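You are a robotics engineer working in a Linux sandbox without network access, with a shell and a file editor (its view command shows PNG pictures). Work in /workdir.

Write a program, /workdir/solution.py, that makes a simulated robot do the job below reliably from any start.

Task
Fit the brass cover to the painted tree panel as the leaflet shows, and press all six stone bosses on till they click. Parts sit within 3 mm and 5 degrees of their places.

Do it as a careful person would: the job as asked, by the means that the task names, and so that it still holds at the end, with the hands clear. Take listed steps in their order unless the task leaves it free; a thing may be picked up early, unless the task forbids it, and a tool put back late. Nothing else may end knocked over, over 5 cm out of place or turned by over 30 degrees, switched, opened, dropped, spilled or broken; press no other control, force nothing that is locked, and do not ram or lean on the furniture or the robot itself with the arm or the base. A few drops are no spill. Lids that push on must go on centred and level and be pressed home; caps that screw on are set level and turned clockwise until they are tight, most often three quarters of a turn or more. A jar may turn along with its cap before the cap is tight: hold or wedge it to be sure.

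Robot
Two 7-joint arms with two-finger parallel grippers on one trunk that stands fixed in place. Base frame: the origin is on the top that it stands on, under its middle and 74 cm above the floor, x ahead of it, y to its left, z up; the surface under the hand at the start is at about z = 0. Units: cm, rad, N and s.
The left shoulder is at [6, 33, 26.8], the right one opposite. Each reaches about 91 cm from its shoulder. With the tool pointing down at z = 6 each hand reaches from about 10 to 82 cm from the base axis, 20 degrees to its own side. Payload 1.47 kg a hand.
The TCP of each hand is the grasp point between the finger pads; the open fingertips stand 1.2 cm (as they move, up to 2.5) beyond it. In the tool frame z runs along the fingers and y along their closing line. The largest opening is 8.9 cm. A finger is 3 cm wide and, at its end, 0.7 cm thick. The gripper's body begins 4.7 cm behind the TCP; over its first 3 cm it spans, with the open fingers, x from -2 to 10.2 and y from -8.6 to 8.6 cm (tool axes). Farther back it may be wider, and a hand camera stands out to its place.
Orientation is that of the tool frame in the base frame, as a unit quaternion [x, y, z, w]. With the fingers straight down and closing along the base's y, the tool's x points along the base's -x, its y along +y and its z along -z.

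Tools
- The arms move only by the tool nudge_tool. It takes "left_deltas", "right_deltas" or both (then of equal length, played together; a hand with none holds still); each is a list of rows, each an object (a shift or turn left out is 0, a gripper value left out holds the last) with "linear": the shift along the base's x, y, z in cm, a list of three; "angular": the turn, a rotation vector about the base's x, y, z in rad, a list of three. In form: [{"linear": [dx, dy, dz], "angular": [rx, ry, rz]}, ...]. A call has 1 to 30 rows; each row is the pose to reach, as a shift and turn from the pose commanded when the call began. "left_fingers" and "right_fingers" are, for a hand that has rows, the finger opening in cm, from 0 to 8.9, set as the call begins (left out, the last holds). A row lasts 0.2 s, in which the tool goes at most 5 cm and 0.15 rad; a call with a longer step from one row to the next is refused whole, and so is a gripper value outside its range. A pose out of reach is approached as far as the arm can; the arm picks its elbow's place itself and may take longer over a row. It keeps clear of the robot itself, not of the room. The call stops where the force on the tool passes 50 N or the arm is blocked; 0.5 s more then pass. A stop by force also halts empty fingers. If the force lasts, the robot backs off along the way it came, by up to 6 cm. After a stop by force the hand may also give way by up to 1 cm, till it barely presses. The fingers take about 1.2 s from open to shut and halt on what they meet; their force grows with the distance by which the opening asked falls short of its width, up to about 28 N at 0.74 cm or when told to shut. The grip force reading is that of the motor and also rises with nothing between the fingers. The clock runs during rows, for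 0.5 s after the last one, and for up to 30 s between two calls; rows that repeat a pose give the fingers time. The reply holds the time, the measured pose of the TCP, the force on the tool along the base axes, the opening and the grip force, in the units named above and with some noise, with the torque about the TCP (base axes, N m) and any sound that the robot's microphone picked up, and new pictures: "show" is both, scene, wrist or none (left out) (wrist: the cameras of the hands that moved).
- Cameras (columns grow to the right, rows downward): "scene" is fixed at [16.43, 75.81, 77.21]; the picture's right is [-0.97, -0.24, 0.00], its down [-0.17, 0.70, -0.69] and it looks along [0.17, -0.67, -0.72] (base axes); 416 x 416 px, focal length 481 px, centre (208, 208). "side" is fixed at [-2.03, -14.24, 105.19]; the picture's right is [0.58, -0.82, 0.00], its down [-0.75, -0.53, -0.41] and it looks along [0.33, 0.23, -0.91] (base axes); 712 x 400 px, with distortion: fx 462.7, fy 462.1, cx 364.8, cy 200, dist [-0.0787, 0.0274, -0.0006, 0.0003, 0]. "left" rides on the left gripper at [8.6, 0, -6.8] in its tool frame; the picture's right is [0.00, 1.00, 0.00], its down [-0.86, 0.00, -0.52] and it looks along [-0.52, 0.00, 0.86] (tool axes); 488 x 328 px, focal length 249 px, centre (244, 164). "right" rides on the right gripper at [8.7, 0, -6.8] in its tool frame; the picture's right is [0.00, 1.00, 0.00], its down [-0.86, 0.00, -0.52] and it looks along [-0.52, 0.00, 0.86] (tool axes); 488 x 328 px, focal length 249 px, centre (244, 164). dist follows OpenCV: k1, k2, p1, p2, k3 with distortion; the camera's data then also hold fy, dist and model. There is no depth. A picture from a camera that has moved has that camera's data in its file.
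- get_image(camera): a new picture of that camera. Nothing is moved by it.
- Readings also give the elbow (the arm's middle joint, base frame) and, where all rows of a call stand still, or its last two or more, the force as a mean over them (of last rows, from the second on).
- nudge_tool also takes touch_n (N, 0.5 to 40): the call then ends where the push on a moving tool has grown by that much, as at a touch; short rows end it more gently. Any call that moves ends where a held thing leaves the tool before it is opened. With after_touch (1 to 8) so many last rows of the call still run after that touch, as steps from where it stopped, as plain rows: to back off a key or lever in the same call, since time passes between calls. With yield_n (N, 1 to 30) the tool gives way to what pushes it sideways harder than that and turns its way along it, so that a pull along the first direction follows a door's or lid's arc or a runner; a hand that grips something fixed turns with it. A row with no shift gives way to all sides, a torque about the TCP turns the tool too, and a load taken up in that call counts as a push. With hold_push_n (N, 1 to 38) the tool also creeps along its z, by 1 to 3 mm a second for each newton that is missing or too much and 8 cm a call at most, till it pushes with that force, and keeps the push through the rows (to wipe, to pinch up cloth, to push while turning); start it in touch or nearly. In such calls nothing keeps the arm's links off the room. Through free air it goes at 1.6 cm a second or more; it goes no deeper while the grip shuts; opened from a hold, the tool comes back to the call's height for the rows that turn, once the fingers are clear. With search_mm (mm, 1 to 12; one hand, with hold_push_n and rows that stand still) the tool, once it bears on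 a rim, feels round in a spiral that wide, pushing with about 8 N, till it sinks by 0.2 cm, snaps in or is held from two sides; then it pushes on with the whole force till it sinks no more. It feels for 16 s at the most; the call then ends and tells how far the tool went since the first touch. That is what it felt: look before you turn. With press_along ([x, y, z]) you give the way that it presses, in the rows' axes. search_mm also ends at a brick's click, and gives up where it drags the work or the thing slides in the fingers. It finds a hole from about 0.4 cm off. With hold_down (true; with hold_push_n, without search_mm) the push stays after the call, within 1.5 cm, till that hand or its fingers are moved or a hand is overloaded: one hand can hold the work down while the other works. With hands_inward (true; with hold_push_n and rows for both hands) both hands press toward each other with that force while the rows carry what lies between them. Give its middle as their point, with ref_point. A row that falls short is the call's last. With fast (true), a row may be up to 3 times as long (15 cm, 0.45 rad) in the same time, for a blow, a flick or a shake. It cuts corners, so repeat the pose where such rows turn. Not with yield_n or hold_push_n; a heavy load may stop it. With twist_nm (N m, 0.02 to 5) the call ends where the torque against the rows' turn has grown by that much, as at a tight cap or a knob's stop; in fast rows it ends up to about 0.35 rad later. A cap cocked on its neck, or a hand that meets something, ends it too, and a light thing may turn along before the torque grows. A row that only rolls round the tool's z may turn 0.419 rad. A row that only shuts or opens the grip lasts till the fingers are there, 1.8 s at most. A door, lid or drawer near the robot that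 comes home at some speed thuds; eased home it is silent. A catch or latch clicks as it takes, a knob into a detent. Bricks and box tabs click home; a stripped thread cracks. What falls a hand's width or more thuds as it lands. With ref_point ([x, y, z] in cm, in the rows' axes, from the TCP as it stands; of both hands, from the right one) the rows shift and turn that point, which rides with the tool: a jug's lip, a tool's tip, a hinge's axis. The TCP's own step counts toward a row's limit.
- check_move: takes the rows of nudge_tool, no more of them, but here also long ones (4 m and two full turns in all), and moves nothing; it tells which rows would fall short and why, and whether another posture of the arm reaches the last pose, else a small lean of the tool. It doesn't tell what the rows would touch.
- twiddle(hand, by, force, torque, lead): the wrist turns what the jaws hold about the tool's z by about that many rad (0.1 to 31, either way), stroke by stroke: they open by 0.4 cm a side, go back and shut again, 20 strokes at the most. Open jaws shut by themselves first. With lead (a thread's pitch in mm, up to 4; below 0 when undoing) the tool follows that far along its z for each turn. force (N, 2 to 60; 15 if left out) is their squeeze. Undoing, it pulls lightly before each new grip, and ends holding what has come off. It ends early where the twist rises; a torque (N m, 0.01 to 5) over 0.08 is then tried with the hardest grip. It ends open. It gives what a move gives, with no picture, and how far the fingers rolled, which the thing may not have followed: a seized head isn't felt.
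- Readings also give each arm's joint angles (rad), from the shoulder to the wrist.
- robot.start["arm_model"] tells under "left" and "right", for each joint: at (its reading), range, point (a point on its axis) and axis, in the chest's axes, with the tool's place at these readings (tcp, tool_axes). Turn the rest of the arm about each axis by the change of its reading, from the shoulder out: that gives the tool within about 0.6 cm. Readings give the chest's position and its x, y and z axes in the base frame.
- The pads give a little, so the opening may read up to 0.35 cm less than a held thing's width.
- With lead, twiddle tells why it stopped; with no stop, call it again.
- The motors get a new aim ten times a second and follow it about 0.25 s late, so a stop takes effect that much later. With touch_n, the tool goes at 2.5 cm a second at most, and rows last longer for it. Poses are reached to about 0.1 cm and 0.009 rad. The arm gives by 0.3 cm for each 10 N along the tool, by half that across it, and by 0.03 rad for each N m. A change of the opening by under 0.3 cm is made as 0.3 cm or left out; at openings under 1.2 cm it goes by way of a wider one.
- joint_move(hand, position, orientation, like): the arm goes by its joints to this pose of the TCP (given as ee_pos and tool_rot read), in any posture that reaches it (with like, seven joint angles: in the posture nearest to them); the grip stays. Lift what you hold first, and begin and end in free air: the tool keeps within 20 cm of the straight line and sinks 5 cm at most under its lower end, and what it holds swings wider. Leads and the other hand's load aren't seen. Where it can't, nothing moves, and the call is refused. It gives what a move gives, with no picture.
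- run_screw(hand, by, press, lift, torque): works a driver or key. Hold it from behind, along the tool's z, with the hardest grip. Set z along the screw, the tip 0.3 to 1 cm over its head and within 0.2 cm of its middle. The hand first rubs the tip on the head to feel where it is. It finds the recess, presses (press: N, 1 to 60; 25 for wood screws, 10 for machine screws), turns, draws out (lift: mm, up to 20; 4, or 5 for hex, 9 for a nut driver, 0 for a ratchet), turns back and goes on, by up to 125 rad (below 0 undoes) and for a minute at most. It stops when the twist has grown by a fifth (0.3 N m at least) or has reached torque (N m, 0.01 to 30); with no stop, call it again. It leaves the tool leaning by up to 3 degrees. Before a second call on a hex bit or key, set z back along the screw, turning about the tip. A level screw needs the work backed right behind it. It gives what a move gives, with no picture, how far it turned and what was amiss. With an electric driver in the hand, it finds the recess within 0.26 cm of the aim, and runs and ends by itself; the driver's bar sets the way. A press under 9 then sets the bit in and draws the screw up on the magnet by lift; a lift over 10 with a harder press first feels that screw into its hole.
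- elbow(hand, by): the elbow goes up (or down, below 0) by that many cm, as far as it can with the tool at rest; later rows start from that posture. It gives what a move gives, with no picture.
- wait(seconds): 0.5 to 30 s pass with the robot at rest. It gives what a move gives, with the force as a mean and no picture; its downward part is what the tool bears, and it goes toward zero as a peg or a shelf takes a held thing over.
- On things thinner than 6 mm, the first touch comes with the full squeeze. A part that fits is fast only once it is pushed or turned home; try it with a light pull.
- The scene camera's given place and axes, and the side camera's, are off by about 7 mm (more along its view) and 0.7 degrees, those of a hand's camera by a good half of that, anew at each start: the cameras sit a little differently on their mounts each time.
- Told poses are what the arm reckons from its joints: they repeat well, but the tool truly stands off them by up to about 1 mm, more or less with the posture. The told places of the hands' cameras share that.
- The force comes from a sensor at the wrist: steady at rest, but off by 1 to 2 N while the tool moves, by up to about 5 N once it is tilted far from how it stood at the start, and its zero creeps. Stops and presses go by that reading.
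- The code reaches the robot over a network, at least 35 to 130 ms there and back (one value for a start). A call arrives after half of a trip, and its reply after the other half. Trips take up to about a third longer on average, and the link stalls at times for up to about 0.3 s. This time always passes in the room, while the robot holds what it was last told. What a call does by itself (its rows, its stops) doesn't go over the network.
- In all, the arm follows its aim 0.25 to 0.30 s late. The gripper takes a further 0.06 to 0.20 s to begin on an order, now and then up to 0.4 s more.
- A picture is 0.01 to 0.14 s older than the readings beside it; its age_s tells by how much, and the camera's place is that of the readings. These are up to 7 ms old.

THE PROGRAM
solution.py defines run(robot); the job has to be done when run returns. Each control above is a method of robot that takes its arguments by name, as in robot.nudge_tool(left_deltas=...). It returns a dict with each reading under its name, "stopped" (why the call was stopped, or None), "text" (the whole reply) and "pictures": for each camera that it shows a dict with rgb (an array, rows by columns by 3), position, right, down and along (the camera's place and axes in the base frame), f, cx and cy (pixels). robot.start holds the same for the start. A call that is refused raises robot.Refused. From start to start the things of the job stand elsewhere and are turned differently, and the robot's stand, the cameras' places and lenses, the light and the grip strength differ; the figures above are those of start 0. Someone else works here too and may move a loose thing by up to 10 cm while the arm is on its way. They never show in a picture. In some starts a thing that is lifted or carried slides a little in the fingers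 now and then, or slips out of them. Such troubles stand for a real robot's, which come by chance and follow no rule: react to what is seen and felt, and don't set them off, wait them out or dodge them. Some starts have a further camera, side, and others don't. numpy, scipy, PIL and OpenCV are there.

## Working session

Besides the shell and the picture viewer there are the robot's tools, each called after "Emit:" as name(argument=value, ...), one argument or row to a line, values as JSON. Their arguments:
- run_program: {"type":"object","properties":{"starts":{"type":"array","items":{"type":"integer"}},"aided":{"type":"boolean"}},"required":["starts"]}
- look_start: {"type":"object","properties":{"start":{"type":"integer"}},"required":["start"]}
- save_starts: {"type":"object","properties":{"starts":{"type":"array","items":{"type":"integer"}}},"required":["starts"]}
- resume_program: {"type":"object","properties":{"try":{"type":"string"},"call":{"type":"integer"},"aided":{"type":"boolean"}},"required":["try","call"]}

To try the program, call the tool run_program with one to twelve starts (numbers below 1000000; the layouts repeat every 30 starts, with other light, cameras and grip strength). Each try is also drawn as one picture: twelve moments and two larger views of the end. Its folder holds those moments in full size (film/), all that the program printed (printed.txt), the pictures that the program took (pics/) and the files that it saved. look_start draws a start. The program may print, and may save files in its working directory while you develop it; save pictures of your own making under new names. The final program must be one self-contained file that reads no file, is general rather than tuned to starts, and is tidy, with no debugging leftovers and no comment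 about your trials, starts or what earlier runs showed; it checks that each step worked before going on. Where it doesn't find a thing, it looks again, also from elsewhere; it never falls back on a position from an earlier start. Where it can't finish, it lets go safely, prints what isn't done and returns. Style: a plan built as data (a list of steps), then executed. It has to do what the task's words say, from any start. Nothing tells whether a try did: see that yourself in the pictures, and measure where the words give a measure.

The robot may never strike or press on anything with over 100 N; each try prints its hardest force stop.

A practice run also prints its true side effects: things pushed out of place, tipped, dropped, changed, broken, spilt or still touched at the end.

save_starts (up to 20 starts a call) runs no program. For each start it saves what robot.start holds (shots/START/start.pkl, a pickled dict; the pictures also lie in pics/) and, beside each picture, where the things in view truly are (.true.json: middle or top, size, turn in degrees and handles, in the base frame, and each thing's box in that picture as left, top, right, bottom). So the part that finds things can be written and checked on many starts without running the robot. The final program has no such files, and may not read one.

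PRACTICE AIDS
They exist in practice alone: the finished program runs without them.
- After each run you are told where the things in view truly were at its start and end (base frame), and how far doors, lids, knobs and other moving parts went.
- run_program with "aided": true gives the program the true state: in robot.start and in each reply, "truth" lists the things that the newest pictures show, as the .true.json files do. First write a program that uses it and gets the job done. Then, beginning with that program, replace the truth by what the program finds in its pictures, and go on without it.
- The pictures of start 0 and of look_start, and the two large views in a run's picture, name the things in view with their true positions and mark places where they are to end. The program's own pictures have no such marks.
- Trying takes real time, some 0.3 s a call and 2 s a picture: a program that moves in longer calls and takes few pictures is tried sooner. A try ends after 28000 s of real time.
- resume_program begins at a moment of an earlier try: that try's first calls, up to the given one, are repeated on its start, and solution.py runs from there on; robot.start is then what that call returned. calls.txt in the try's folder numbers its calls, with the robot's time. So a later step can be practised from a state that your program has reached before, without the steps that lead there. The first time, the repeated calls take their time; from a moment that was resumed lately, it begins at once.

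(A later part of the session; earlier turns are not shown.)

```bash
cd /workdir && cat src/00_geometry.py src/20_room.py
```

```text
"""Fit the brass cover to the painted tree panel and press the six stone bosses on.

Each hand calibrates its camera on the panel's edges. Parts are found by laying their
outlines over the hand cameras' pictures. A part that lies tipped or awkwardly is first
set down flat on the board. Lengths are in cm, forces in N, poses are 4 x 4 matrices.
"""
import contextlib
import functools
import itertools
from dataclasses import dataclass
from typing import Callable

import cv2
import numpy as np
from scipy.ndimage import map_coordinates
from scipy.optimize import least_squares, linprog
from scipy.spatial.transform import Rotation


# ---------------------------------------------------------------- poses and shapes

X, Y, Z = np.eye(3)


def pose(rotation=np.eye(3), position=(0, 0, 0)):
    matrix = np.eye(4)
    matrix[:3, :3], matrix[:3, 3] = rotation, position
    return matrix


def shift(x=0.0, y=0.0, z=0.0):
    return pose(position=(x, y, z))


def turn(axis, degrees):
    return pose(Rotation.from_rotvec(unit(axis) * np.radians(degrees)).as_matrix())


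def twist(vector):
    """The small motion given by three shifts and a rotation vector."""
    return pose(Rotation.from_rotvec(vector[3:]).as_matrix(), vector[:3])


def placed(matrix, position):
    return pose(matrix[:3, :3], position)


def inverse(matrix):
    return np.linalg.inv(matrix)


def apply(matrix, points):
    """Points moved by one pose, or by each of a stack of poses."""
    return np.asarray(points) @ np.swapaxes(matrix[..., :3, :3], -1, -2) + matrix[..., None, :3, 3]


def unit(vector):
    return np.asarray(vector, float) / np.linalg.norm(vector)


def wrap(angle):
    return (angle + np.pi) % (2 * np.pi) - np.pi


def angle_between(a, b):
    return np.degrees(np.arccos(np.clip(unit(a) @ unit(b), -1, 1)))


def tilt_of(matrix):
    return angle_between(matrix[:3, 2], Z)


def distance(a, b):
    return np.linalg.norm(a[:3, 3] - b[:3, 3])


def rotation_between(a, b):
    """The rotation vector, in base axes, that turns pose a into pose b."""
    return Rotation.from_matrix(b[:3, :3] @ a[:3, :3].T).as_rotvec()


def righted(matrix):
    """The pose turned upright about its own origin, by the shortest way."""
    axis = np.cross(matrix[:3, 2], Z)
    axis = axis if np.linalg.norm(axis) > 1e-6 else matrix[:3, 1]
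    return placed(turn(axis, tilt_of(matrix)) @ matrix, matrix[:3, 3])


def heading_of(matrix):
    return np.degrees(np.arctan2(matrix[1, 0], matrix[0, 0]))


def levelled(matrix):
    """The level pose with the same origin and heading."""
    return placed(turn(Z, heading_of(matrix)), matrix[:3, 3])


def first(option):
    return option[0]


def ramp(values, low, high):
    return np.clip((values - low) / (high - low), 0, 1)


def box(xs, ys, zs):
    return np.array(list(itertools.product(xs, ys, zs)), float)


def ring(radius, z, x=0.0, y=0.0, count=24):
    angles = np.linspace(0, 2 * np.pi, count, endpoint=False)
    return np.column_stack([x + radius * np.cos(angles), y + radius * np.sin(angles), np.full(count, z)])


def drum(radius, zs, x=0.0, y=0.0):
    return np.vstack([ring(radius, z, x, y) for z in zs])


def lattice(xs, ys, zs, pitch):
    """Points that fill a box."""
    return box(*(np.linspace(a, b, int(np.ceil(abs(b - a) / pitch)) + 1) for a, b in (xs, ys, zs)))


# ---------------------------------------------------------------- the kit

BOARD_TOP, BLUE_TOP, PANEL_TOP, PIN_TOP = 1.2, 3.5, 3.6, 5.7
BOARD_HALF, PANEL_HALF = (15.0, 40.0), (10.1, 8.1)
CORNER_PINS = [(8.9, 6.9), (8.9, -6.9), (-8.9, 6.9), (-8.9, -6.9)]
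ARCH_PINS = [(1.8, 3.6), (1.8, -3.6)]
PAINTED_AREAS = [box(xs, (-half, half), (PANEL_TOP,)) for xs, half in (((-8, -4.5), 5.7), ((-4.5, 3.5), 2.8))]
PLATE = 1.2
COLLAR = 1.3
LEAFLET_HALF_WIDTH, LEAFLET_DEPTH, LEAFLET_HEIGHT = 21.0, 19.3, 26.5


@dataclass(eq=False)
class Kind:
    """A kind of part: convex brass pieces about its origin, with z up as it is fitted."""
    name: str
    form: str
    pieces: list
    half_length: float
    area: float
    stone: np.ndarray = None
    colour: str = None

    def __post_init__(self):
        self.solids = self.pieces + ([] if self.stone is None else [self.stone])
        self.vertices = self.points = np.vstack(self.solids)
        if self.form == "strip":
            self.points = np.vstack([lattice(*zip(piece.min(0), piece.max(0)), 0.6) for piece in self.pieces])
        self.underside = -self.vertices[:, 2].min()
        self.balance_point = 1.9 * X * (self.form == "arch")


def strip(name, half, laps):
    across = (-1.2, 1.2)
    body = box((2.4 - half, half - 2.4), across, (-PLATE / 2, PLATE / 2))
    return Kind(name, "strip", [body, box((-half, half), across, laps)], half, 4.8 * half)


def arch():
    faces = (-PLATE / 2, PLATE / 2)
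    angles = np.radians(np.linspace(-76, 76, 10))
    band = [np.array([(r * np.cos(a), r * np.sin(a), z) for a in ends for r in (2.87, 4.38) for z in faces])
            for ends in zip(angles, angles[1:])]
    return Kind("brass arch", "arch", band + [drum(1.1, faces, y=y) for _, y in ARCH_PINS], 4.7, 21)


def boss(colour, radius):
    collar = np.vstack([drum(radius, (-COLLAR / 2, COLLAR / 2 - 0.12)), ring(radius - 0.12, COLLAR / 2)])
    dome = np.vstack([ring(0.7 * radius * np.cos(a), COLLAR / 2 + 0.6 * np.sin(a))
                      for a in np.radians([0, 25, 50, 75])])
    return Kind(colour + " stone boss", "boss", [collar], radius, np.pi * radius ** 2, dome, colour)


LONG_STRIP = strip("long brass strip", 10.1, (-PLATE / 2, 0))
SHORT_STRIP = strip("short brass strip", 8.1, (0, PLATE / 2))
ARCH = arch()
RED_BOSS, GREEN_BOSS = boss("red", 1.15), boss("green", 0.95)
KINDS = [LONG_STRIP, SHORT_STRIP, ARCH, RED_BOSS, GREEN_BOSS]
PEARL_ANGLES = np.radians(np.linspace(-67, 67, 9))
PEARLS = [drum(0.3, (PLATE / 2, PLATE / 2 + 0.2), 3.6 * np.cos(a), 3.6 * np.sin(a)) for a in PEARL_ANGLES]
BORE = ring(0.31, -COLLAR / 2)


@dataclass(eq=False)
class Part:
    """A part at a pose. misfit is the share of it that pictures contradict, gain the area they bear out."""
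    kind: Kind
    pose: np.ndarray
    misfit: float = 0.0
    gain: float = 0.0

    def solids(self):
        return [apply(self.pose, solid) for solid in self.kind.solids]


def solids_of(parts):
    return [solid for part in parts for solid in part.solids()]


# ---------------------------------------------------------------- the gripper

DOWN = pose(np.diag([-1.0, 1.0, -1.0]))
WIDE_OPEN = 8.9
LET_GO = 0.8
CAMERA_PLACE = (8.65, 0, -6.8)


def fingertip(opening):
    """How far the fingertips stand beyond the TCP."""
    return np.interp(opening, [0, 1.5, 2.2, 3, 4, 6, 8.9], [2.45, 2.55, 2.54, 2.49, 2.42, 2.12, 1.22])


def finger_shape(opening):
    """The extents of one fingertip and its finger, and the corners of its knuckle's outer edge."""
    tip, half = fingertip(opening), opening / 2
    bend = [np.interp(opening, [0, 2.4, 4.2, 8.9], values) for values in ([5.2, 6.4, 7.1, 8.7], [-4, -4.4, -4.7, -6.7])]
    extents = [((-1.5, 1.5), (half, half + 0.7), (tip - 1.1, tip)),
               ((-1.5, 1.5), (half, half + 1.3), (tip - 4.3, tip - 1.1))]
    return extents, np.array([(0, half + 1.6, tip - 4), (0, *bend), (0, 5.2, -10)])


def finger_solids(opening):
    """Both fingers with their knuckles, generously drawn, in the tool frame."""
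    (tip, finger), edge = finger_shape(opening)
    outline = np.vstack([edge[:2] + 0.4 * Z, (0, opening / 2, edge[0, 2]), (0, 0.5, -4.7), edge[1] - 2 * Z])
    solids = [box(*tip), box(*finger), np.vstack([outline + 1.8 * X, outline - 1.8 * X])]
    return solids + [solid * (1, -1, 1) for solid in solids]


@functools.lru_cache
def gripper_points(opening):
    """Points on the fingers, the gripper's body and the camera, in the tool frame."""
    (tip, finger), edge = finger_shape(opening)
    knuckle = np.linspace(edge[:-1], edge[1:], 6).reshape(-1, 3)
    side = np.vstack([lattice(*tip, 0.55), lattice(*finger, 1.1), knuckle + 0.8 * X, knuckle - 0.8 * X])
    body = [lattice((-2.6, 3.7), (-5.2, 5.2), (-9, -4.6), 2.2), lattice((3.7, 11), (-3, 3), (-10, -4.7), 2.7),
            lattice((-5.8, -2.6), (-1.8, 1.8), (-12.2, -8), 2.2)]
    return np.vstack([side, side * (1, -1, 1)] + body + [ring(4.8, z, count=12) for z in (-12, -16, -20)])


# ---------------------------------------------------------------- the room

CELL = 0.25
GRID_ORIGIN, GRID_SHAPE = np.array([-10.0, -85.0]), (640, 370)
GRID = np.dstack([np.dstack(np.indices(GRID_SHAPE)[::-1]) * CELL + GRID_ORIGIN, np.zeros(GRID_SHAPE)])
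SHOULDERS = {"left": (6.0, 33.0), "right": (6.0, -33.0)}
TABLE = ((-32.0, 31.0), (-55.0, 55.0))
WALL_AHEAD, WALL_RIGHT = 37.0, -62.0


def cells_of(points):
    return (np.asarray(points)[..., :2] - GRID_ORIGIN) / CELL


def footprint(solids):
    canvas = np.zeros(GRID_SHAPE, np.uint8)
    for solid in solids:
        fill(canvas, cells_of(solid))
    return canvas > 0


def grown(image, radius):
    return cv2.dilate(image.astype(np.float32), disc(int(round(radius / CELL))))


def look_up(image, points):
    """What a map, or each of a stack of maps, holds under some points."""
    cells = np.clip(np.round(cells_of(points)).astype(np.int32), 0, np.array(GRID_SHAPE[::-1], np.int32) - 1)
    return image[..., cells[..., 1], cells[..., 0]]


def on_grid(view, image, level):
    """What a map of a view shows over each cell, at a level; 0 where the view is too oblique."""
    to_pixels = view.homography(np.r_[GRID_ORIGIN, level], CELL * X, CELL * Y)
    values = cv2.warpPerspective(image.astype(np.float32), to_pixels, GRID_SHAPE[::-1],
                                 flags=cv2.INTER_LINEAR | cv2.WARP_INVERSE_MAP)
    steep = footprint([ring(1.3 * (view.camera[2, 3] - level), level, *view.camera[:2, 3])])
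    return values * steep


def tent(leaflet):
    """The leaflet as a solid; its pose is at the middle of its front foot."""
    across = (-LEAFLET_HALF_WIDTH, LEAFLET_HALF_WIDTH)
    return apply(leaflet, np.vstack([box((0, LEAFLET_DEPTH), across, (0,)),
                                     box((LEAFLET_DEPTH / 2,), across, (LEAFLET_HEIGHT,))]))


def spot_leaflet(views, near, span, pitch):
    """The pose of the leaflet, within span of a pose, at whose edges the white paper best ends, or None."""
    def edges(inset):
        half = LEAFLET_HALF_WIDTH - inset
        ups = np.linspace(0.01, 0.35, 8)[:, None] * (LEAFLET_DEPTH / 2, 0, LEAFLET_HEIGHT)
        return np.vstack([np.linspace(-half * Y, half * Y, 29) + inset * X, ups - half * Y, ups + half * Y])

    options = np.array([near @ shift(*spot) for spot in lattice(*span, (0, 0), pitch)])
    scores = np.zeros(len(options))
    for view in views:
        paper = np.where(view.behind_fingers(), 0, view.paper)
        inner, outer = (view.project(apply(options, edges(inset))) for inset in (pitch + 0.2, -pitch - 0.2))
        step = view.sample(paper, inner) - view.sample(paper, outer)
        scores += (step * (view.inside(inner) & view.inside(outer))).sum(1)
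    return options[scores >= 0.93 * scores.max()].mean(0) if scores.max() > 15 else None


class Room:
    """What stands where, as heights over a grid of the table."""

    def __init__(self, panel, leaflet):
        self.board, self.panel, self.leaflet = panel, panel, leaflet
        self.places = []
        self.loose = np.zeros(GRID_SHAPE, np.float32)
        self.outlines = np.zeros(GRID_SHAPE, np.float32)
        x, y = PANEL_HALF
        self.slab = apply(panel, box((-x, x), (-y, y), (BOARD_TOP, PANEL_TOP)))
        self.cleats = [apply(panel, box((a * (x - 2.8), a * (x + 1.0)), (b * (y - 2.8), b * (y + 1.0)), (1.2, 1.9)))
                       for a in (1, -1) for b in (1, -1)]
        self.bases = [drum(r, zs, *at) for at in SHOULDERS.values() for r, zs in ((6.5, (0, 1.5)), (5.5, (0, 33)))]
        self.post = drum(6.5, (0, 60))
        local = apply(inverse(panel), GRID)
        self.on_board = (np.abs(local[..., :2]) < BOARD_HALF).all(-1)
        self.on_panel = footprint([self.slab])
        self.on_table = np.all([(local[..., k] > low) & (local[..., k] < high)
                                for k, (low, high) in enumerate(TABLE)], 0)
        self.ground = np.where(self.on_panel, PANEL_TOP, BOARD_TOP * self.on_board)
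        front = apply(inverse(leaflet), GRID)
        slope = LEAFLET_HEIGHT * (1 - np.abs(2 * front[..., 0] / LEAFLET_DEPTH - 1))
        self.tall = np.where(np.abs(front[..., 1]) < LEAFLET_HALF_WIDTH + 0.3, np.maximum(slope, 0), 0)
        self.tall[(local[..., 0] > WALL_AHEAD) | (local[..., 1] < WALL_RIGHT) | footprint([self.post])] = 200
        self.for_links = grown(np.maximum(self.tall, self.ground), 6)
        self.tall[footprint([ring(8, 0, *at) for at in SHOULDERS.values()])] = 33
        self.tall[footprint([ring(8, 0)]) | (GRID[..., 0] < 0)] = 200
        self.update()

    @property
    def pins(self):
        return [apply(self.panel, drum(0.25, (PANEL_TOP, PIN_TOP), *pin)) for pin in CORNER_PINS + ARCH_PINS]

    @property
    def fitted(self):
        """The parts that are in their places."""
        return [Part(kind, self.panel @ place) for kind, place in self.places]

    @property
    def painted(self):
        return [apply(self.panel, area) for area in PAINTED_AREAS]

    def update(self):
        """Rebuild the height maps, from a tight one to one with much room to spare."""
        heights = np.maximum(self.ground, grown(self.tall, 0.25))
        for solid in self.cleats + self.pins + solids_of(self.fitted):
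            heights = np.maximum(heights, footprint([solid]) * solid[:, 2].max())
        self.support = np.where(heights < 7, heights, self.ground)
        heights = np.maximum(heights, self.loose)
        self.heights = np.array([grown(heights, margin) for margin in (0, 0.25, 0.5, 0.75, 1.5)])

    def spare(self, points):
        """For each set of points, over how many of the height maps it stays: 0 is a collision."""
        return (look_up(self.heights, points) < points[..., 2] - 0.1).all(-1).sum(0)

    def clutter(self, view):
        """The pixels of a view in which no loose part can be made out."""
        bosses = solids_of(part for part in self.fitted if part.kind.colour)
        tall = view.cover(bosses + self.bases + [self.post, tent(self.leaflet)], 2)
        brassy = view.cover(self.pins + self.cleats + solids_of(self.fitted), 2) & (view.near_stone < 0.7)
        sides = view.cover([self.slab], 2) & ~view.cover([self.slab[1::2]])
        return view.behind_fingers() | tall | brassy | sides

    def evidence(self, views, position):
        """Views of a loose part, without what may hide it or be taken for it."""
        ignored = [self.clutter(view) for view in views]
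        if not look_up(grown(self.on_panel, 0.5), position):
            ignored = [mask | view.cover([self.slab]) for view, mask in zip(views, ignored)]
        for view, mask in zip(views, ignored):
            eye = apply(inverse(self.board), view.camera[None, :3, 3])[0]
            for axis, sense in itertools.product((0, 1), (1, -1)):
                edge = BOARD_HALF[axis]
                spans = [(-half, half) for half in BOARD_HALF]
                if sense * eye[axis] < edge and not look_up(self.on_board, position):
                    spans[axis] = (sense * (edge - 1.0), sense * edge)
                    mask |= view.cover([apply(self.board, box(*spans, (BOARD_TOP,)))]) & (view.part < 0.5)
        return Evidence(views, ignored)

    def settled(self, kind, matrix, nudge=(0, 0)):
        """The pose, near the given one, in which a part rests on what is under it."""
        for _ in range(3):
            points = apply(matrix, kind.points)
            weight = apply(matrix, [kind.balance_point])[0] + (*nudge, 0)
            levers = np.column_stack([np.ones(len(points)), points[:, :2] - weight[:2]])
            gaps = points[:, 2] - look_up(self.support, points)
            rise, *slope = linprog([1, 0, 0], -levers, gaps, bounds=[(None, None), (-0.4, 0.4), (-0.4, 0.4)]).x
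            matrix = shift(*weight + rise * Z) @ twist(np.array([0, 0, 0, slope[1], -slope[0], 0])) \
                @ shift(*-weight) @ matrix
        return matrix

    def resting(self, evidence, kind, attitude):
        """The part that fits the views best while it rests in about that attitude."""
        attitude = placed(attitude, [*attitude[:2, 3], 0])
        low = apply(attitude, kind.vertices)[:, 2].min()
        flat = shift(z=look_up(self.support, apply(attitude, [kind.balance_point])[0]) - low) @ attitude
        flat = evidence.slid(kind, flat, (0.5, 0.2, 0.08))
        points = apply(flat.pose, kind.points)
        if kind.form == "boss" or np.ptp(look_up(self.support, points)) < 0.1:
            return flat
        sunk = (points[:, 2] < look_up(self.support, points) - 0.1).mean() > 0.08
        options = [] if sunk else [flat]
        for nudge in ((0.5, 0.5), (-0.5, 0.5), (0.5, -0.5), (-0.5, -0.5)):
            rest = self.settled(kind, flat.pose, nudge)
            if all(np.abs(rest - option.pose)[2].max() > 0.05 for option in options):
                rest = self.settled(kind, evidence.slid(kind, rest).pose, nudge)
                options.append(evidence.slid(kind, rest, (0.08,)))
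        return max(options, key=gain_of)

    def recognise(self, kinds, rough, views):
        """The kind and the full pose of the loose part near a level pose, whichever way up it lies."""
        evidence = self.evidence(views, rough[:3, 3])
        if kinds[0].form == "boss":
            free = max((evidence.tipped_boss(kind, rough) for kind in kinds), key=gain_of)
            rest = max((self.resting(evidence, kind, placed(rough, free.pose[:3, 3])) for kind in kinds), key=gain_of)
        else:
            rolls = (0, 180, 90, -90) if kinds[0].form == "strip" else (0,)
            rest = max((self.resting(evidence, kind, rough @ turn(X, roll)) for kind in kinds for roll in rolls),
                       key=gain_of)
            free = evidence.fit(rest.kind, rest.pose, (1, 1, 1, 0.5, 0.5, 0.5), (0.4, 0.15, 0.08))
        best = rest if rest.gain > 0.93 * free.gain else free
        if best.kind is ARCH and not evidence.pearls_show(best.pose):
            best.pose = best.pose @ turn(X, 180)
        return best

    def carve(self, views, without=None):
        """Enter the loose things on which the views agree, where at least two of them see."""
        levels = np.arange(0.5, 5.6, 0.6)
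        sums, counts = np.zeros((2, len(levels)) + GRID_SHAPE, np.float32)
        for view in views:
            seen = view.part if without is None else view.part * ~view.cover(without.solids(), 3)
            clear = ~self.clutter(view)
            beside_panel = clear & ~view.cover([self.slab])
            for k, level in enumerate(levels):
                valid = on_grid(view, clear if level > PANEL_TOP else beside_panel, level) > 0.99
                sums[k] += on_grid(view, seen, level) * valid
                counts[k] += valid
        levels = levels[:, None, None]
        counted = (counts >= 2) & self.on_table & (levels > self.ground) & (levels < self.ground + 2)
        shares = sums * counted / np.maximum(counts, 1)
        heights = ((shares > 0.66) * (levels + 0.7)).max(0)
        heights *= cv2.morphologyEx((heights > 0).astype(np.uint8), cv2.MORPH_OPEN, np.ones((2, 2)))
        self.loose = np.where(counted.any(0), heights, self.loose)
        self.outlines = np.where(counted.any(0), ramp(shares.max(0), 0.4, 0.9), self.outlines)
        if without is not None:
            self.forget(without)
        self.update()

    def forget(self, part):
        kept = grown(footprint(part.solids()), 0.4) == 0
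        self.loose, self.outlines = self.loose * kept, self.outlines * kept

    def find_loose(self):
        """Level poses of the things on the map that have the plan view of a part, big ones first."""
        left, found = self.outlines.astype(np.float32), []
        for kinds, most in (([LONG_STRIP, SHORT_STRIP], 5), ([ARCH], 1), ([GREEN_BOSS], 8)):
            for _ in range(most):
                part = min((best_match(kind, left) for kind in kinds), key=lambda match: match.misfit)
                if part.misfit > 0.5:
                    break
                part.pose[2, 3] = look_up(self.support, part.pose[:3, 3]) + PLATE / 2
                found.append(part)
                left = left * (grown(footprint(part.solids()), 1.0) == 0)
        return found


def best_match(kind, outlines):
    """The level part of a kind whose plan view best matches a map."""
    best = Part(kind, np.eye(4), 1.0)
    if not outlines.any():
        return best
    half = int((kind.half_length + 2.5) / CELL)
    rows, columns = np.nonzero(outlines)
    area = np.pad(outlines[rows.min():rows.max() + 1, columns.min():columns.max() + 1], half)
    core = np.diag([1, 0.45, 1, 1]) if kind.form == "strip" else np.eye(4)
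    for yaw in range(0, {"strip": 180, "arch": 360, "boss": 1}[kind.form], 3 if kind.form == "strip" else 6):
        inner, whole = np.zeros((2, 2 * half + 1, 2 * half + 1), np.uint8)
        for solid in kind.solids:
            fill(inner, apply(turn(Z, yaw) @ core, solid)[:, :2] / CELL + half, 1)
            fill(whole, apply(turn(Z, yaw), solid)[:, :2] / CELL + half, 1)
        rim = grown(whole, 1.75) - grown(whole, 0.75)
        template = (inner / inner.sum() - 1.5 * rim / rim.sum()).astype(np.float32)
        _, score, _, at = cv2.minMaxLoc(cv2.matchTemplate(area, template, cv2.TM_CCORR))
        if 1 - score < best.misfit:
            position = (np.array(at) + (columns.min(), rows.min())) * CELL + GRID_ORIGIN
            best = Part(kind, shift(*position) @ turn(Z, yaw), 1 - score)
    return best


# ---------------------------------------------------------------- the arms

def spin(axis, angles):
    """Rotation matrices about one axis for an array of angles."""
    cross = np.cross(np.eye(3), unit(axis))
    return np.eye(3) + np.sin(angles)[:, None, None] * cross + (1 - np.cos(angles))[:, None, None] * (cross @ cross)


class Arm:
    """An arm's kinematics, worked out for stacks of postures or poses."""
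    JOINT_STIFFNESS = 100 * np.array([1250, 1250, 850, 850, 850, 650, 650])
    TOOL_GIVE = np.array([0.015, 0.015, 0.03])

    def __init__(self, start, side):
        model = start["arm_model"][side]
        chest, axes = np.array(start["chest position"]), np.array(start["chest axes"])
        self.at, self.limits = np.array(model["at"]), np.array(model["range"])
        self.points, self.axes = np.array(model["point"]) @ axes + chest, np.array(model["axis"]) @ axes
        tool_axes = Rotation.from_matrix((np.array(model["tool_axes"]) @ axes).T).as_matrix()
        self.tool = pose(tool_axes, np.array(model["tcp"]) @ axes + chest)

    def forward(self, postures):
        """The tool's poses, and the joints' places and axes."""
        motion = np.tile(np.eye(4), (len(postures), 1, 1))
        points, axes = [], []
        for joint, (point, axis) in enumerate(zip(self.points, self.axes)):
            points.append(motion[:, :3, :3] @ point + motion[:, :3, 3])
            axes.append(motion[:, :3, :3] @ axis)
            motion[:, :3, :3] = motion[:, :3, :3] @ spin(axis, postures[:, joint] - self.at[joint])
            motion[:, :3, 3] = points[-1] - motion[:, :3, :3] @ point
        return motion @ self.tool, np.stack(points, 1), np.stack(axes, 1)

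    def solve(self, tools, seeds=None):
        """Postures with the elbow up for the tool's poses, and whether each is reached."""
        if seeds is None:
            wrist = tools[:, :3, 3] - 22 * tools[:, :3, 2] - self.points[0]
            bearing, level = np.arctan2(wrist[:, 1], wrist[:, 0]), tools @ DOWN
            yaw = np.arctan2(level[:, 1, 0] - level[:, 0, 1], level[:, 0, 0] + level[:, 1, 1])
            sense = np.sign(self.axes[0, 2])
            seeds = np.tile([0, 0, 0, 2.1, 0, 1.1, 0], (len(tools), 1))
            seeds[:, 0], seeds[:, 6] = sense * bearing, -sense * wrap(yaw - bearing - np.pi)
        postures = seeds.copy()
        for step in range(30):
            reached, points, axes = self.forward(postures)
            turns = Rotation.from_matrix(tools[:, :3, :3] @ reached[:, :3, :3].transpose(0, 2, 1)).as_rotvec()
            miss = np.hstack([tools[:, :3, 3] - reached[:, :3, 3], 25 * turns])
            slopes = np.concatenate([np.cross(axes, reached[:, None, :3, 3] - points), 25 * axes], 2)
            relax = -postures * [0, 0, 0.3, 0, 0.15, 0, 0] * (step < 22)
            rest = miss - np.einsum("nj,njk->nk", relax, slopes)
            damped = slopes.transpose(0, 2, 1) @ slopes + 2 * np.eye(6)
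            change = relax + (slopes @ np.linalg.solve(damped, rest[..., None]))[..., 0]
            change /= np.maximum(1, np.abs(change).max(1, keepdims=True) / 0.4)
            postures = np.clip(postures + change, self.limits[:, 0] + 0.12, self.limits[:, 1] - 0.12)
        return postures, (np.linalg.norm(miss, axis=1) < 0.1) & (postures[:, 3] > 0.45)

    def give(self, posture, force):
        """The shift and the turn by which the upright tool and the joints yield to a force on the tool."""
        (tool,), (points,), (axes,) = self.forward(posture[None])
        slopes = np.hstack([np.cross(axes, tool[:3, 3] - points), axes])
        return (slopes[:, :3] @ force / self.JOINT_STIFFNESS) @ slopes + np.r_[self.TOOL_GIVE * force, 0, 0, 0]

    def links(self, postures):
        """Points along the arm: five on its foot and shoulder, then on by the elbow to the fingers and the camera."""
        tools, points, axes = self.forward(postures)
        shoulder = points[:, 0]
        trunk = [shoulder * (1, 1, share) for share in (0.2, 0.45, 0.7)] + [shoulder + 6.5 * axes[:, 1] * side for side in (1, -1)]
        chain = [shoulder, points[:, 3], points[:, 5], points[:, 6] - 9 * tools[:, :3, 2]]
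        between = [a + (b - a) * share for a, b in zip(chain, chain[1:]) for share in (0, 0.33, 0.66)]
        hand = apply(tools, [(0, 0, -24), (0, 0, -17), (0, 0, -10), (6, 0, -8), (0, 0, -4)])
        return np.concatenate([np.stack(trunk + between, 1), hand], 1)
```

```bash
cd /workdir && cat src/30_hand.py src/40_grasp.py
```

```text
class Setback(Exception):
    """Something went wrong that a fresh attempt may put right."""


class Refusal(Setback):
    """The robot would not carry out a call."""


class Link:
    """The robot, its latest readings and the sounds heard since they were last cleared."""

    def __init__(self, robot):
        self.robot, self.reading, self.sounds = robot, robot.start, []

    def call(self, control, **arguments):
        try:
            reply = getattr(self.robot, control)(**arguments)
        except self.robot.Refused as refusal:
            raise Refusal(f"{control} was refused: {refusal}") from refusal
        if "time" in reply:
            self.reading = reply
        if reply.get("heard"):
            self.sounds.append(str(reply["heard"]))
        return reply


class Hand:
    """One arm with its gripper and camera. Its poses are in the frame that both hands share."""
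    LEAST_GAP = 13.3

    def __init__(self, link, side):
        self.link, self.side = link, side
        self.arm = Arm(link.robot.start, side)
        self.other = self.room = self.held = None
        self.mount, self.offset, self.tint = np.eye(4), np.eye(4), np.zeros(2)
        self.width = 0.0
        self.mishaps = []
        outward, radius = (40, 37) if side == "left" else (-22, 35)
        self.parking = shift(*SHOULDERS[side], 42) @ turn(Z, outward) @ shift(radius) @ turn(Z, 180) @ DOWN
        self.parked_posture = self.arm.solve(self.parking[None])[0][0]

    def read(self, name):
        return np.array(self.link.reading[f"{self.side}_{name}"], float)

    @property
    def tool(self):
        return self.offset @ pose(Rotation.from_quat(self.read("tool_rot")).as_matrix(), self.read("ee_pos"))

    @property
    def posture(self):
        return self.read("joint angles")

    @property
    def force(self):
        return self.read("wrist_force")

    @property
    def opening(self):
        return float(self.read("gripper_width"))

    @property
    def has_lost_hold(self):
        return self.held is not None and self.opening < self.width - 0.6

    def view(self):
        picture = self.link.call("get_image", camera=self.side)["pictures"][self.side]
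        painted = self.room.painted if self.room else []
        return View(picture, self.tool, self.opening, self.offset, self.mount, self.tint, painted)

    def view_from(self, tool):
        self.travel(tool)
        return self.view()

    def is_nearer_to(self, point):
        return (point[..., 1] > self.room.panel[1, 3]) == (self.side == "left")

    def gaps(self, postures, other_posture):
        """The arm's distance from the other arm in each posture, or 0 where its links meet the room."""
        links, others = self.arm.links(postures), self.other.arm.links(other_posture[None])[0]
        gaps = np.linalg.norm(links[:, 6:, None] - others, axis=-1).min((1, 2))
        if self.room:
            outer = links[:, 8:-3]
            gaps *= (outer[..., 2] - 5.5 > look_up(self.room.for_links, outer)).all(1)
        return gaps

    def rate(self, tools, opening):
        """A cost for standing at each pose, infinite where the arm or the gripper has no room."""
        costs = np.array([np.inf, 5, 2.5, 1, 0.3, 0])[self.room.spare(apply(tools, gripper_points(opening)))]
        free = np.isfinite(costs)
        if free.any():
            postures, reached = self.arm.solve(tools[free])
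            gaps = self.gaps(postures, self.other.parked_posture)
            margins = np.minimum(postures - self.arm.limits[:, 0], self.arm.limits[:, 1] - postures)
            strain = (3 * np.maximum(0.6 - margins, 0).sum(1) + 2 * np.maximum(-postures[:, 1] - 0.8, 0)
                      + 2 * np.maximum(0.9 - postures[:, 3], 0) + 3 * np.maximum(0.4 - np.abs(postures[:, 5]), 0)
                      + 0.15 * np.abs(postures[:, 6]) + np.maximum(self.LEAST_GAP + 5 - gaps, 0))
            costs[free] += np.where(reached & (gaps > self.LEAST_GAP), strain, np.inf)
        for mishap in self.mishaps:
            apart = np.linalg.norm(tools[:, :2, 3] - mishap[:2, 3], axis=1)
            costs += 8 / (1 + apart + 3 * np.linalg.norm(tools[:, :3, :3] - mishap[:3, :3], axis=(1, 2)))
        return costs

    def detours(self, tools):
        """A cost for how far each pose is from the arm's present posture."""
        return 0.3 * np.abs(self.arm.solve(tools)[0] - self.posture).max(1)

    def way_is_clear(self, start, end, least_gap):
        """Whether the joints can go evenly from one posture to another; near its ends the way may be as tight as they."""
        postures = np.linspace(start, end, int(np.abs(end - start).max() / 0.06) + 3)
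        if self.gaps(postures, self.other.posture).min() < least_gap - 0.3:
            return False
        if self.room is None:
            return True
        points = gripper_points(round(self.opening, 1))
        if self.held:
            points = np.vstack([points, apply(self.held.pose, self.held.kind.points)])
        points = apply(self.arm.forward(postures)[0], points)
        spare, lowest = self.room.spare(points - 0.3 * Z), points[..., 2].min(1)
        needed = np.full(len(postures), 4)
        for k in (0, -1):
            near = np.linalg.norm(points - points[k], axis=-1).max(1) < 5
            needed[near] = np.minimum(needed[near], spare[k])
        return (spare >= needed).all() and spare[-1] > 0 and lowest.min() > min(7.5, lowest[0], lowest[-1]) - 0.5

    def routes_to(self, goal):
        """The postures of clear ways to a pose, direct or over one or two higher stations: wide and short ones first."""
        @functools.cache
        def is_clear(a, b, gap):
            return reached[b] and self.way_is_clear(postures[a], postures[b], gap)

        def length(route):
            return np.abs(np.diff(postures[route], axis=0)).max(1).sum() + 0.4 * len(route)

        offsets = box((-10, -3, 4, 11), (-7, 0, 7), (4, 12, 26))
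        ends = [self.tool, goal]
        stations = np.array(ends + [self.parking] + [shift(*offset) @ end for end in ends for offset in offsets])
        postures, reached = self.arm.solve(stations)
        postures[0] = self.posture
        at_start, at_goal = self.gaps(postures[:2], self.other.posture)
        tight = min(self.LEAST_GAP, at_start)
        for gap in (max(tight, min(self.LEAST_GAP + 4, at_start, at_goal)), tight):
            if is_clear(0, 1, gap):
                yield postures[:2]
            firsts = [k for k in range(2, len(stations)) if is_clear(0, k, gap)]
            lasts = [k for k in range(2, len(stations)) if reached[k] and is_clear(k, 1, gap)]
            routes = [[0, a, 1] if a == b else [0, a, b, 1] for a in firsts for b in lasts]
            for route in sorted(routes, key=length)[:150]:
                if len(route) == 3 or is_clear(*route[1:3], gap):
                    yield postures[route]

    def stages(self, start, end):
        """Postures that cut a way into stages which are short and straight enough for joint_move."""
        for count in range(1, 8):
            postures = np.linspace(start, end, 2 * count + 1)
            places = self.arm.forward(postures)[0][:, :3, 3]
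            bulges = places[1::2] - (places[:-1:2] + places[2::2]) / 2
            if np.abs(end - start).max() < 2.2 * count and np.abs(bulges).max() < 10 and bulges[:, 2].min() > -3.5:
                break
        return postures[2::2]

    @contextlib.contextmanager
    def trying(self, goal):
        """Remember a pose at which something goes wrong, so that others are preferred next time."""
        try:
            yield
        except Setback:
            if not self.has_lost_hold:
                self.mishaps.append(goal)
            raise

    def follow(self, route, goal):
        postures = np.vstack([self.stages(start, end) for start, end in zip(route, route[1:])])
        for told, posture in zip([*self.arm.forward(postures)[0][:-1], inverse(self.offset) @ goal], postures):
            self.link.call("joint_move", hand=self.side, position=told[:3, 3].tolist(), like=posture.tolist(),
                           orientation=Rotation.from_matrix(told[:3, :3]).as_quat().tolist())
            self.feel_hold()
            if not self.arrived(self.offset @ told):
                raise Setback(f"the {self.side} hand was stopped on its way: {self.link.reading['stopped']}")

    def travel(self, goal):
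        """Go by the joints to a pose in free air, by another way if the robot refuses one."""
        with self.trying(goal):
            for passed_over in (0, 1, 4, 12):
                for route in itertools.islice(self.routes_to(goal), passed_over, passed_over + 1):
                    with contextlib.suppress(Refusal):
                        return self.follow(route, goal)
            raise Setback(f"the {self.side} hand finds no clear way")

    def park(self):
        if distance(self.tool, self.parking) > 2:
            self.travel(self.parking)

    def feel_hold(self):
        if self.has_lost_hold:
            raise Setback(f"the {self.held.kind.name} slipped out of the fingers")

    def slide(self, goal, pace=3.0, rests=0, opening=None, **options):
        """Go straight to a pose by so many cm a row. Tells whether the hand got there unhindered."""
        start, end = inverse(self.offset) @ self.tool, inverse(self.offset) @ goal
        move, rotation = end[:3, 3] - start[:3, 3], rotation_between(start, end)
        count = int(np.clip(np.ceil(max(np.linalg.norm(move) / pace, np.linalg.norm(rotation) / 0.1)), 1, 30 - rests))
        shares = np.minimum(np.arange(1, count + rests + 1) / count, 1)
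        options[f"{self.side}_deltas"] = [{"linear": (share * move).tolist(), "angular": (share * rotation).tolist()}
                                          for share in shares]
        if opening is not None:
            options[f"{self.side}_fingers"] = float(opening)
        self.link.call("nudge_tool", **options)
        self.feel_hold()
        return self.arrived(goal)

    def arrived(self, goal):
        there = distance(self.tool, goal) < 0.5 and np.linalg.norm(rotation_between(self.tool, goal)) < 0.04
        return there and not self.link.reading["stopped"]

    def set_fingers(self, opening):
        self.slide(self.tool, opening=opening)

    def rise(self, height, pace=1.2):
        return self.slide(shift(z=height) @ self.tool, pace)

    def let_go(self):
        self.held = None
        self.set_fingers(self.width + LET_GO)
        self.slide(self.tool @ shift(z=-2.5), pace=0.6)

    def bear(self, force):
        """Move the hand's aim so that the force on the tool comes to the given one."""
        motion = self.arm.give(self.posture, self.force - force)
        self.slide(placed(twist(motion) @ self.tool, self.tool[:3, 3] + motion[:3]), pace=0.2, rests=2)


# ---------------------------------------------------------------- choosing grasps and places

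BITE = 0.3
CARRY_HEIGHT = 8.0


@dataclass(eq=False)
class Grasp:
    """How a hand takes a part: the tool's pose, the part in the tool frame, its width and the opening on the way in."""
    hand: Hand
    part: Part
    tool: np.ndarray
    held: Part
    width: float
    opening: float
    cost: float


def is_level(part):
    return tilt_of(part.pose) < 0.5


def pinches(part):
    """Ways to pinch a part: its widths, each with the places as (point, closing line, cost) in the part's frame."""
    kind, up = part.kind, part.pose[2, :3]
    if kind.form == "strip":
        line, width = (Y, 2.4) if abs(up[2]) > 0.7 else (Z, PLATE)
        return [(width, [(along * X, sense * line, 0.15 * abs(along))
                         for along in (0, 1.8, -1.8, 3.5, -3.5, 5.5, -5.5) for sense in (1, -1)])]
    if kind.form == "arch":
        radials = [(turn(Z, angle)[:3, 0], abs(angle) / 10) for angle in range(-45, 46, 15)]
        return [(1.85, [(3.45 * radial, sense * radial, cost) for radial, cost in radials for sense in (1, -1)])]
    across = np.cross(Z, up) if np.hypot(*up[:2]) > 0.01 else X
    lines = [turn(Z, angle)[:3, :3] @ unit(across) for angle in range(0, 360, 15)]
    sides = [(np.zeros(3), line, 10 * abs(line @ up)) for line in lines if abs(line @ up) < 0.45]
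    ends = [(0.3 * Z, sense * Z, 4) for sense in (1, -1)]
    return [(2 * kind.half_length, sides)] + [(COLLAR + 0.6, ends)] * bool(abs(up[2]) < 0.2)


def grasps_of(part, hand, leans, spots):
    """The hand's feasible grasps, with the tool at such leans (pitch, roll) and the pinch at such spots of the pads.

    Pads that come down rolled turn the part along with them as they close.
    """
    for width, places in pinches(part):
        options = []
        for (point, line, cost), (pitch, roll), (aside, bite) in itertools.product(places, leans, spots):
            line = part.pose[:3, :3] @ line
            down = unit(line * line[2] - Z)
            frame = pose(np.column_stack([np.cross(line, down), line, down]), apply(part.pose, [point])[0])
            pads = turn(Y, pitch) @ shift(-aside, 0, bite - fingertip(width))
            cost += abs(pitch) / 40 + abs(roll) / 4 + abs(aside) * min(part.kind.half_length, 4) + 4 * max(BITE - bite, 0)
            options.append((frame @ turn(X, roll) @ pads, Part(part.kind, inverse(frame @ pads) @ part.pose), cost))
        tools, gaps = np.array([tool for tool, _, _ in options]), (1.8, 1.0, 0.6)
        ratings = np.array([hand.rate(tools, width + gap) + extra for gap, extra in zip(gaps, (0, 1.5, 4))])
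        ratings += 2.5 * (not hand.is_nearer_to(part.pose[:3, 3]))
        usable = np.isfinite(ratings).any(0)
        ratings[:, usable] += 0.1 * hand.rate(shift(z=CARRY_HEIGHT) @ tools[usable], width + gaps[0])
        for (tool, held, cost), rating in zip(options, ratings.T):
            if np.isfinite(rating.min()):
                yield Grasp(hand, part, tool, held, width, width + gaps[rating.argmin()], cost + rating.min())


def seating(hand, held, width, seat):
    """The best pose of the tool for putting what it holds on its seat, and that pose's cost."""
    yaws = {"strip": (0, 180), "arch": (0,), "boss": range(0, 360, 15)}[held.kind.form]
    tools = np.array([seat @ turn(Z, yaw) @ inverse(held.pose) for yaw in yaws])
    costs = hand.rate(tools, width + LET_GO)
    return tools[costs.argmin()], costs.min()


def grasp_for_fitting(part, hands, seat):
    """The best grasp from straight above with which a level part can go on its seat, or None."""
    def total(grasp):
        held = grasp.held
        end_in_sight = part.kind.form != "strip" or 6 < held.pose[0, 3] + part.kind.half_length < 8.5
        return grasp.cost + 4 * (not end_in_sight) + seating(grasp.hand, held, grasp.width, seat)[1]

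    spots = [(0, BITE)] + ([(0.7, BITE), (-0.7, BITE)] if part.kind.form == "boss" else [])
    options = []
    for hand in hands if is_level(part) else []:
        grasps = sorted(grasps_of(part, hand, [(0, 0)], spots), key=lambda grasp: grasp.cost)
        options += [(total(grasp), grasp) for grasp in grasps[:3 if part.kind.form == "boss" else 14]]
    cost, grasp = min(options, key=first, default=(np.inf, None))
    return grasp if np.isfinite(cost) else None


def rounds_left(kind, matrix):
    """How many more times a part let go in this attitude has to be taken up and turned, with a risk added."""
    tilt = tilt_of(matrix)
    if kind.form == "boss":
        return tilt / 100 if tilt <= 30 else 1 + abs(tilt - 85) / 200 if 65 <= tilt <= 110 else 2.5
    if tilt < 3:
        return 0
    rolled = kind.form == "strip" and abs(matrix[2, 0]) < 0.05 and 35 < tilt <= 52
    return 0.3 + tilt / 200 if rolled else np.inf


def releases(held, width):
    """Poses of the tool, best first, for setting what it holds down at the origin, each with a cost."""
    upright = righted(DOWN @ held.pose) @ inverse(held.pose)
    orientations = [upright] + [DOWN @ turn(Y, pitch) for pitch in range(-20, 66, 5)]
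    if held.kind.form == "strip":
        orientations += [turn(X, roll) @ DOWN for roll in (40, -40, 45, -45)]
    options = []
    for orientation in orientations:
        tool = placed(orientation, -orientation[:3, :3] @ held.pose[:3, 3])
        part_low = apply(tool @ held.pose, held.kind.vertices)[:, 2].min()
        fall = max(0, part_low + 0.22 - apply(tool, gripper_points(width + LET_GO))[:, 2].min())
        cost = 20 * rounds_left(held.kind, tool @ held.pose) + 6 * fall + (180 - tilt_of(tool)) / 40
        if fall < 0.7 and np.isfinite(cost):
            options.append((cost, shift(z=fall - part_low) @ tool))
    return sorted(options, key=first)


def free_place(hand, held, width, near):
    """Where on the board or the table to set down what a hand holds: the tool's pose and a cost."""
    room = hand.room
    spots = GRID[::6, ::6][room.on_table[::6, ::6] & ~room.on_panel[::6, ::6]]
    spots[:, 2] = look_up(room.ground, spots)
    margin = 2.5 if held.kind.form == "boss" else 1.0
    highest, lowest = grown(room.heights[0], margin), -grown(-np.where(room.on_table, room.ground, -1), margin)
    spots = spots[look_up(highest, spots) - look_up(lowest, spots) < 0.1]
    reaches = np.array([np.linalg.norm(spots[:, :2] - shoulder, axis=1) for shoulder in SHOULDERS.values()])
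    remote = (np.linalg.norm(spots - near, axis=1) / 12 + np.maximum(np.abs(reaches - 45) - 13, 0).sum(0) / 6
              + 2 * (spots[:, 2] == 0) + 2 * (look_up(grown(room.tall, 9), spots) > 0))
    best = (None, np.inf)
    for cost, release in releases(held, width)[:4]:
        tools, costs = [], []
        for yaw in range(0, 360, 20):
            points = apply(turn(Z, yaw) @ release @ held.pose, held.kind.points[::3]) + spots[:, None]
            level = look_up(highest, points).max(1) - look_up(lowest, points).min(1) < 0.1
            for k in np.flatnonzero(level)[np.argsort(remote[level])][:30:4]:
                tools.append(shift(*spots[k]) @ turn(Z, yaw) @ release)
                costs.append(cost + remote[k])
        if tools and cost < best[1]:
            costs = np.array(costs) + hand.rate(np.array(tools), width + LET_GO)
            best = min(best, (tools[costs.argmin()], costs.min()), key=lambda option: option[1])
    return best


def grasp_for_turning(part, hands):
    """The best grasp with which a part can be set down nearer to upright and in the open, or None."""
    spots = [(0, BITE), (0, 0.6), (0, 0.1)] + [(aside, bite) for aside in (-1.0, 1.0) for bite in (0.1, 0.3, 0.5)]
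    leans = [(pitch, 0) for pitch in (0, -10, -20, 10, 20, 35, 50, 60)]
    if part.kind.form == "strip":
        spots += [(0, -0.1)]
        leans += [(pitch, roll) for pitch in (0, 20) for roll in (6, -6, 12, -12)]
    ranked, outcomes = [], {}
    for hand in hands:
        for grasp in grasps_of(part, hand, leans, spots):
            held = grasp.held
            key = tuple(np.round(np.r_[held.pose[:3, 2:].ravel(), abs(held.pose[0, 0])], 1))
            if key not in outcomes:
                outcomes[key] = min([cost for cost, _ in releases(held, grasp.width)], default=np.inf)
            ranked.append((grasp.cost + outcomes[key], grasp))
    for cost, grasp in sorted(ranked, key=first)[:8]:
        if np.isfinite(cost + free_place(grasp.hand, grasp.held, grasp.width, part.pose[:3, 3])[1]):
            return grasp
    return None
```

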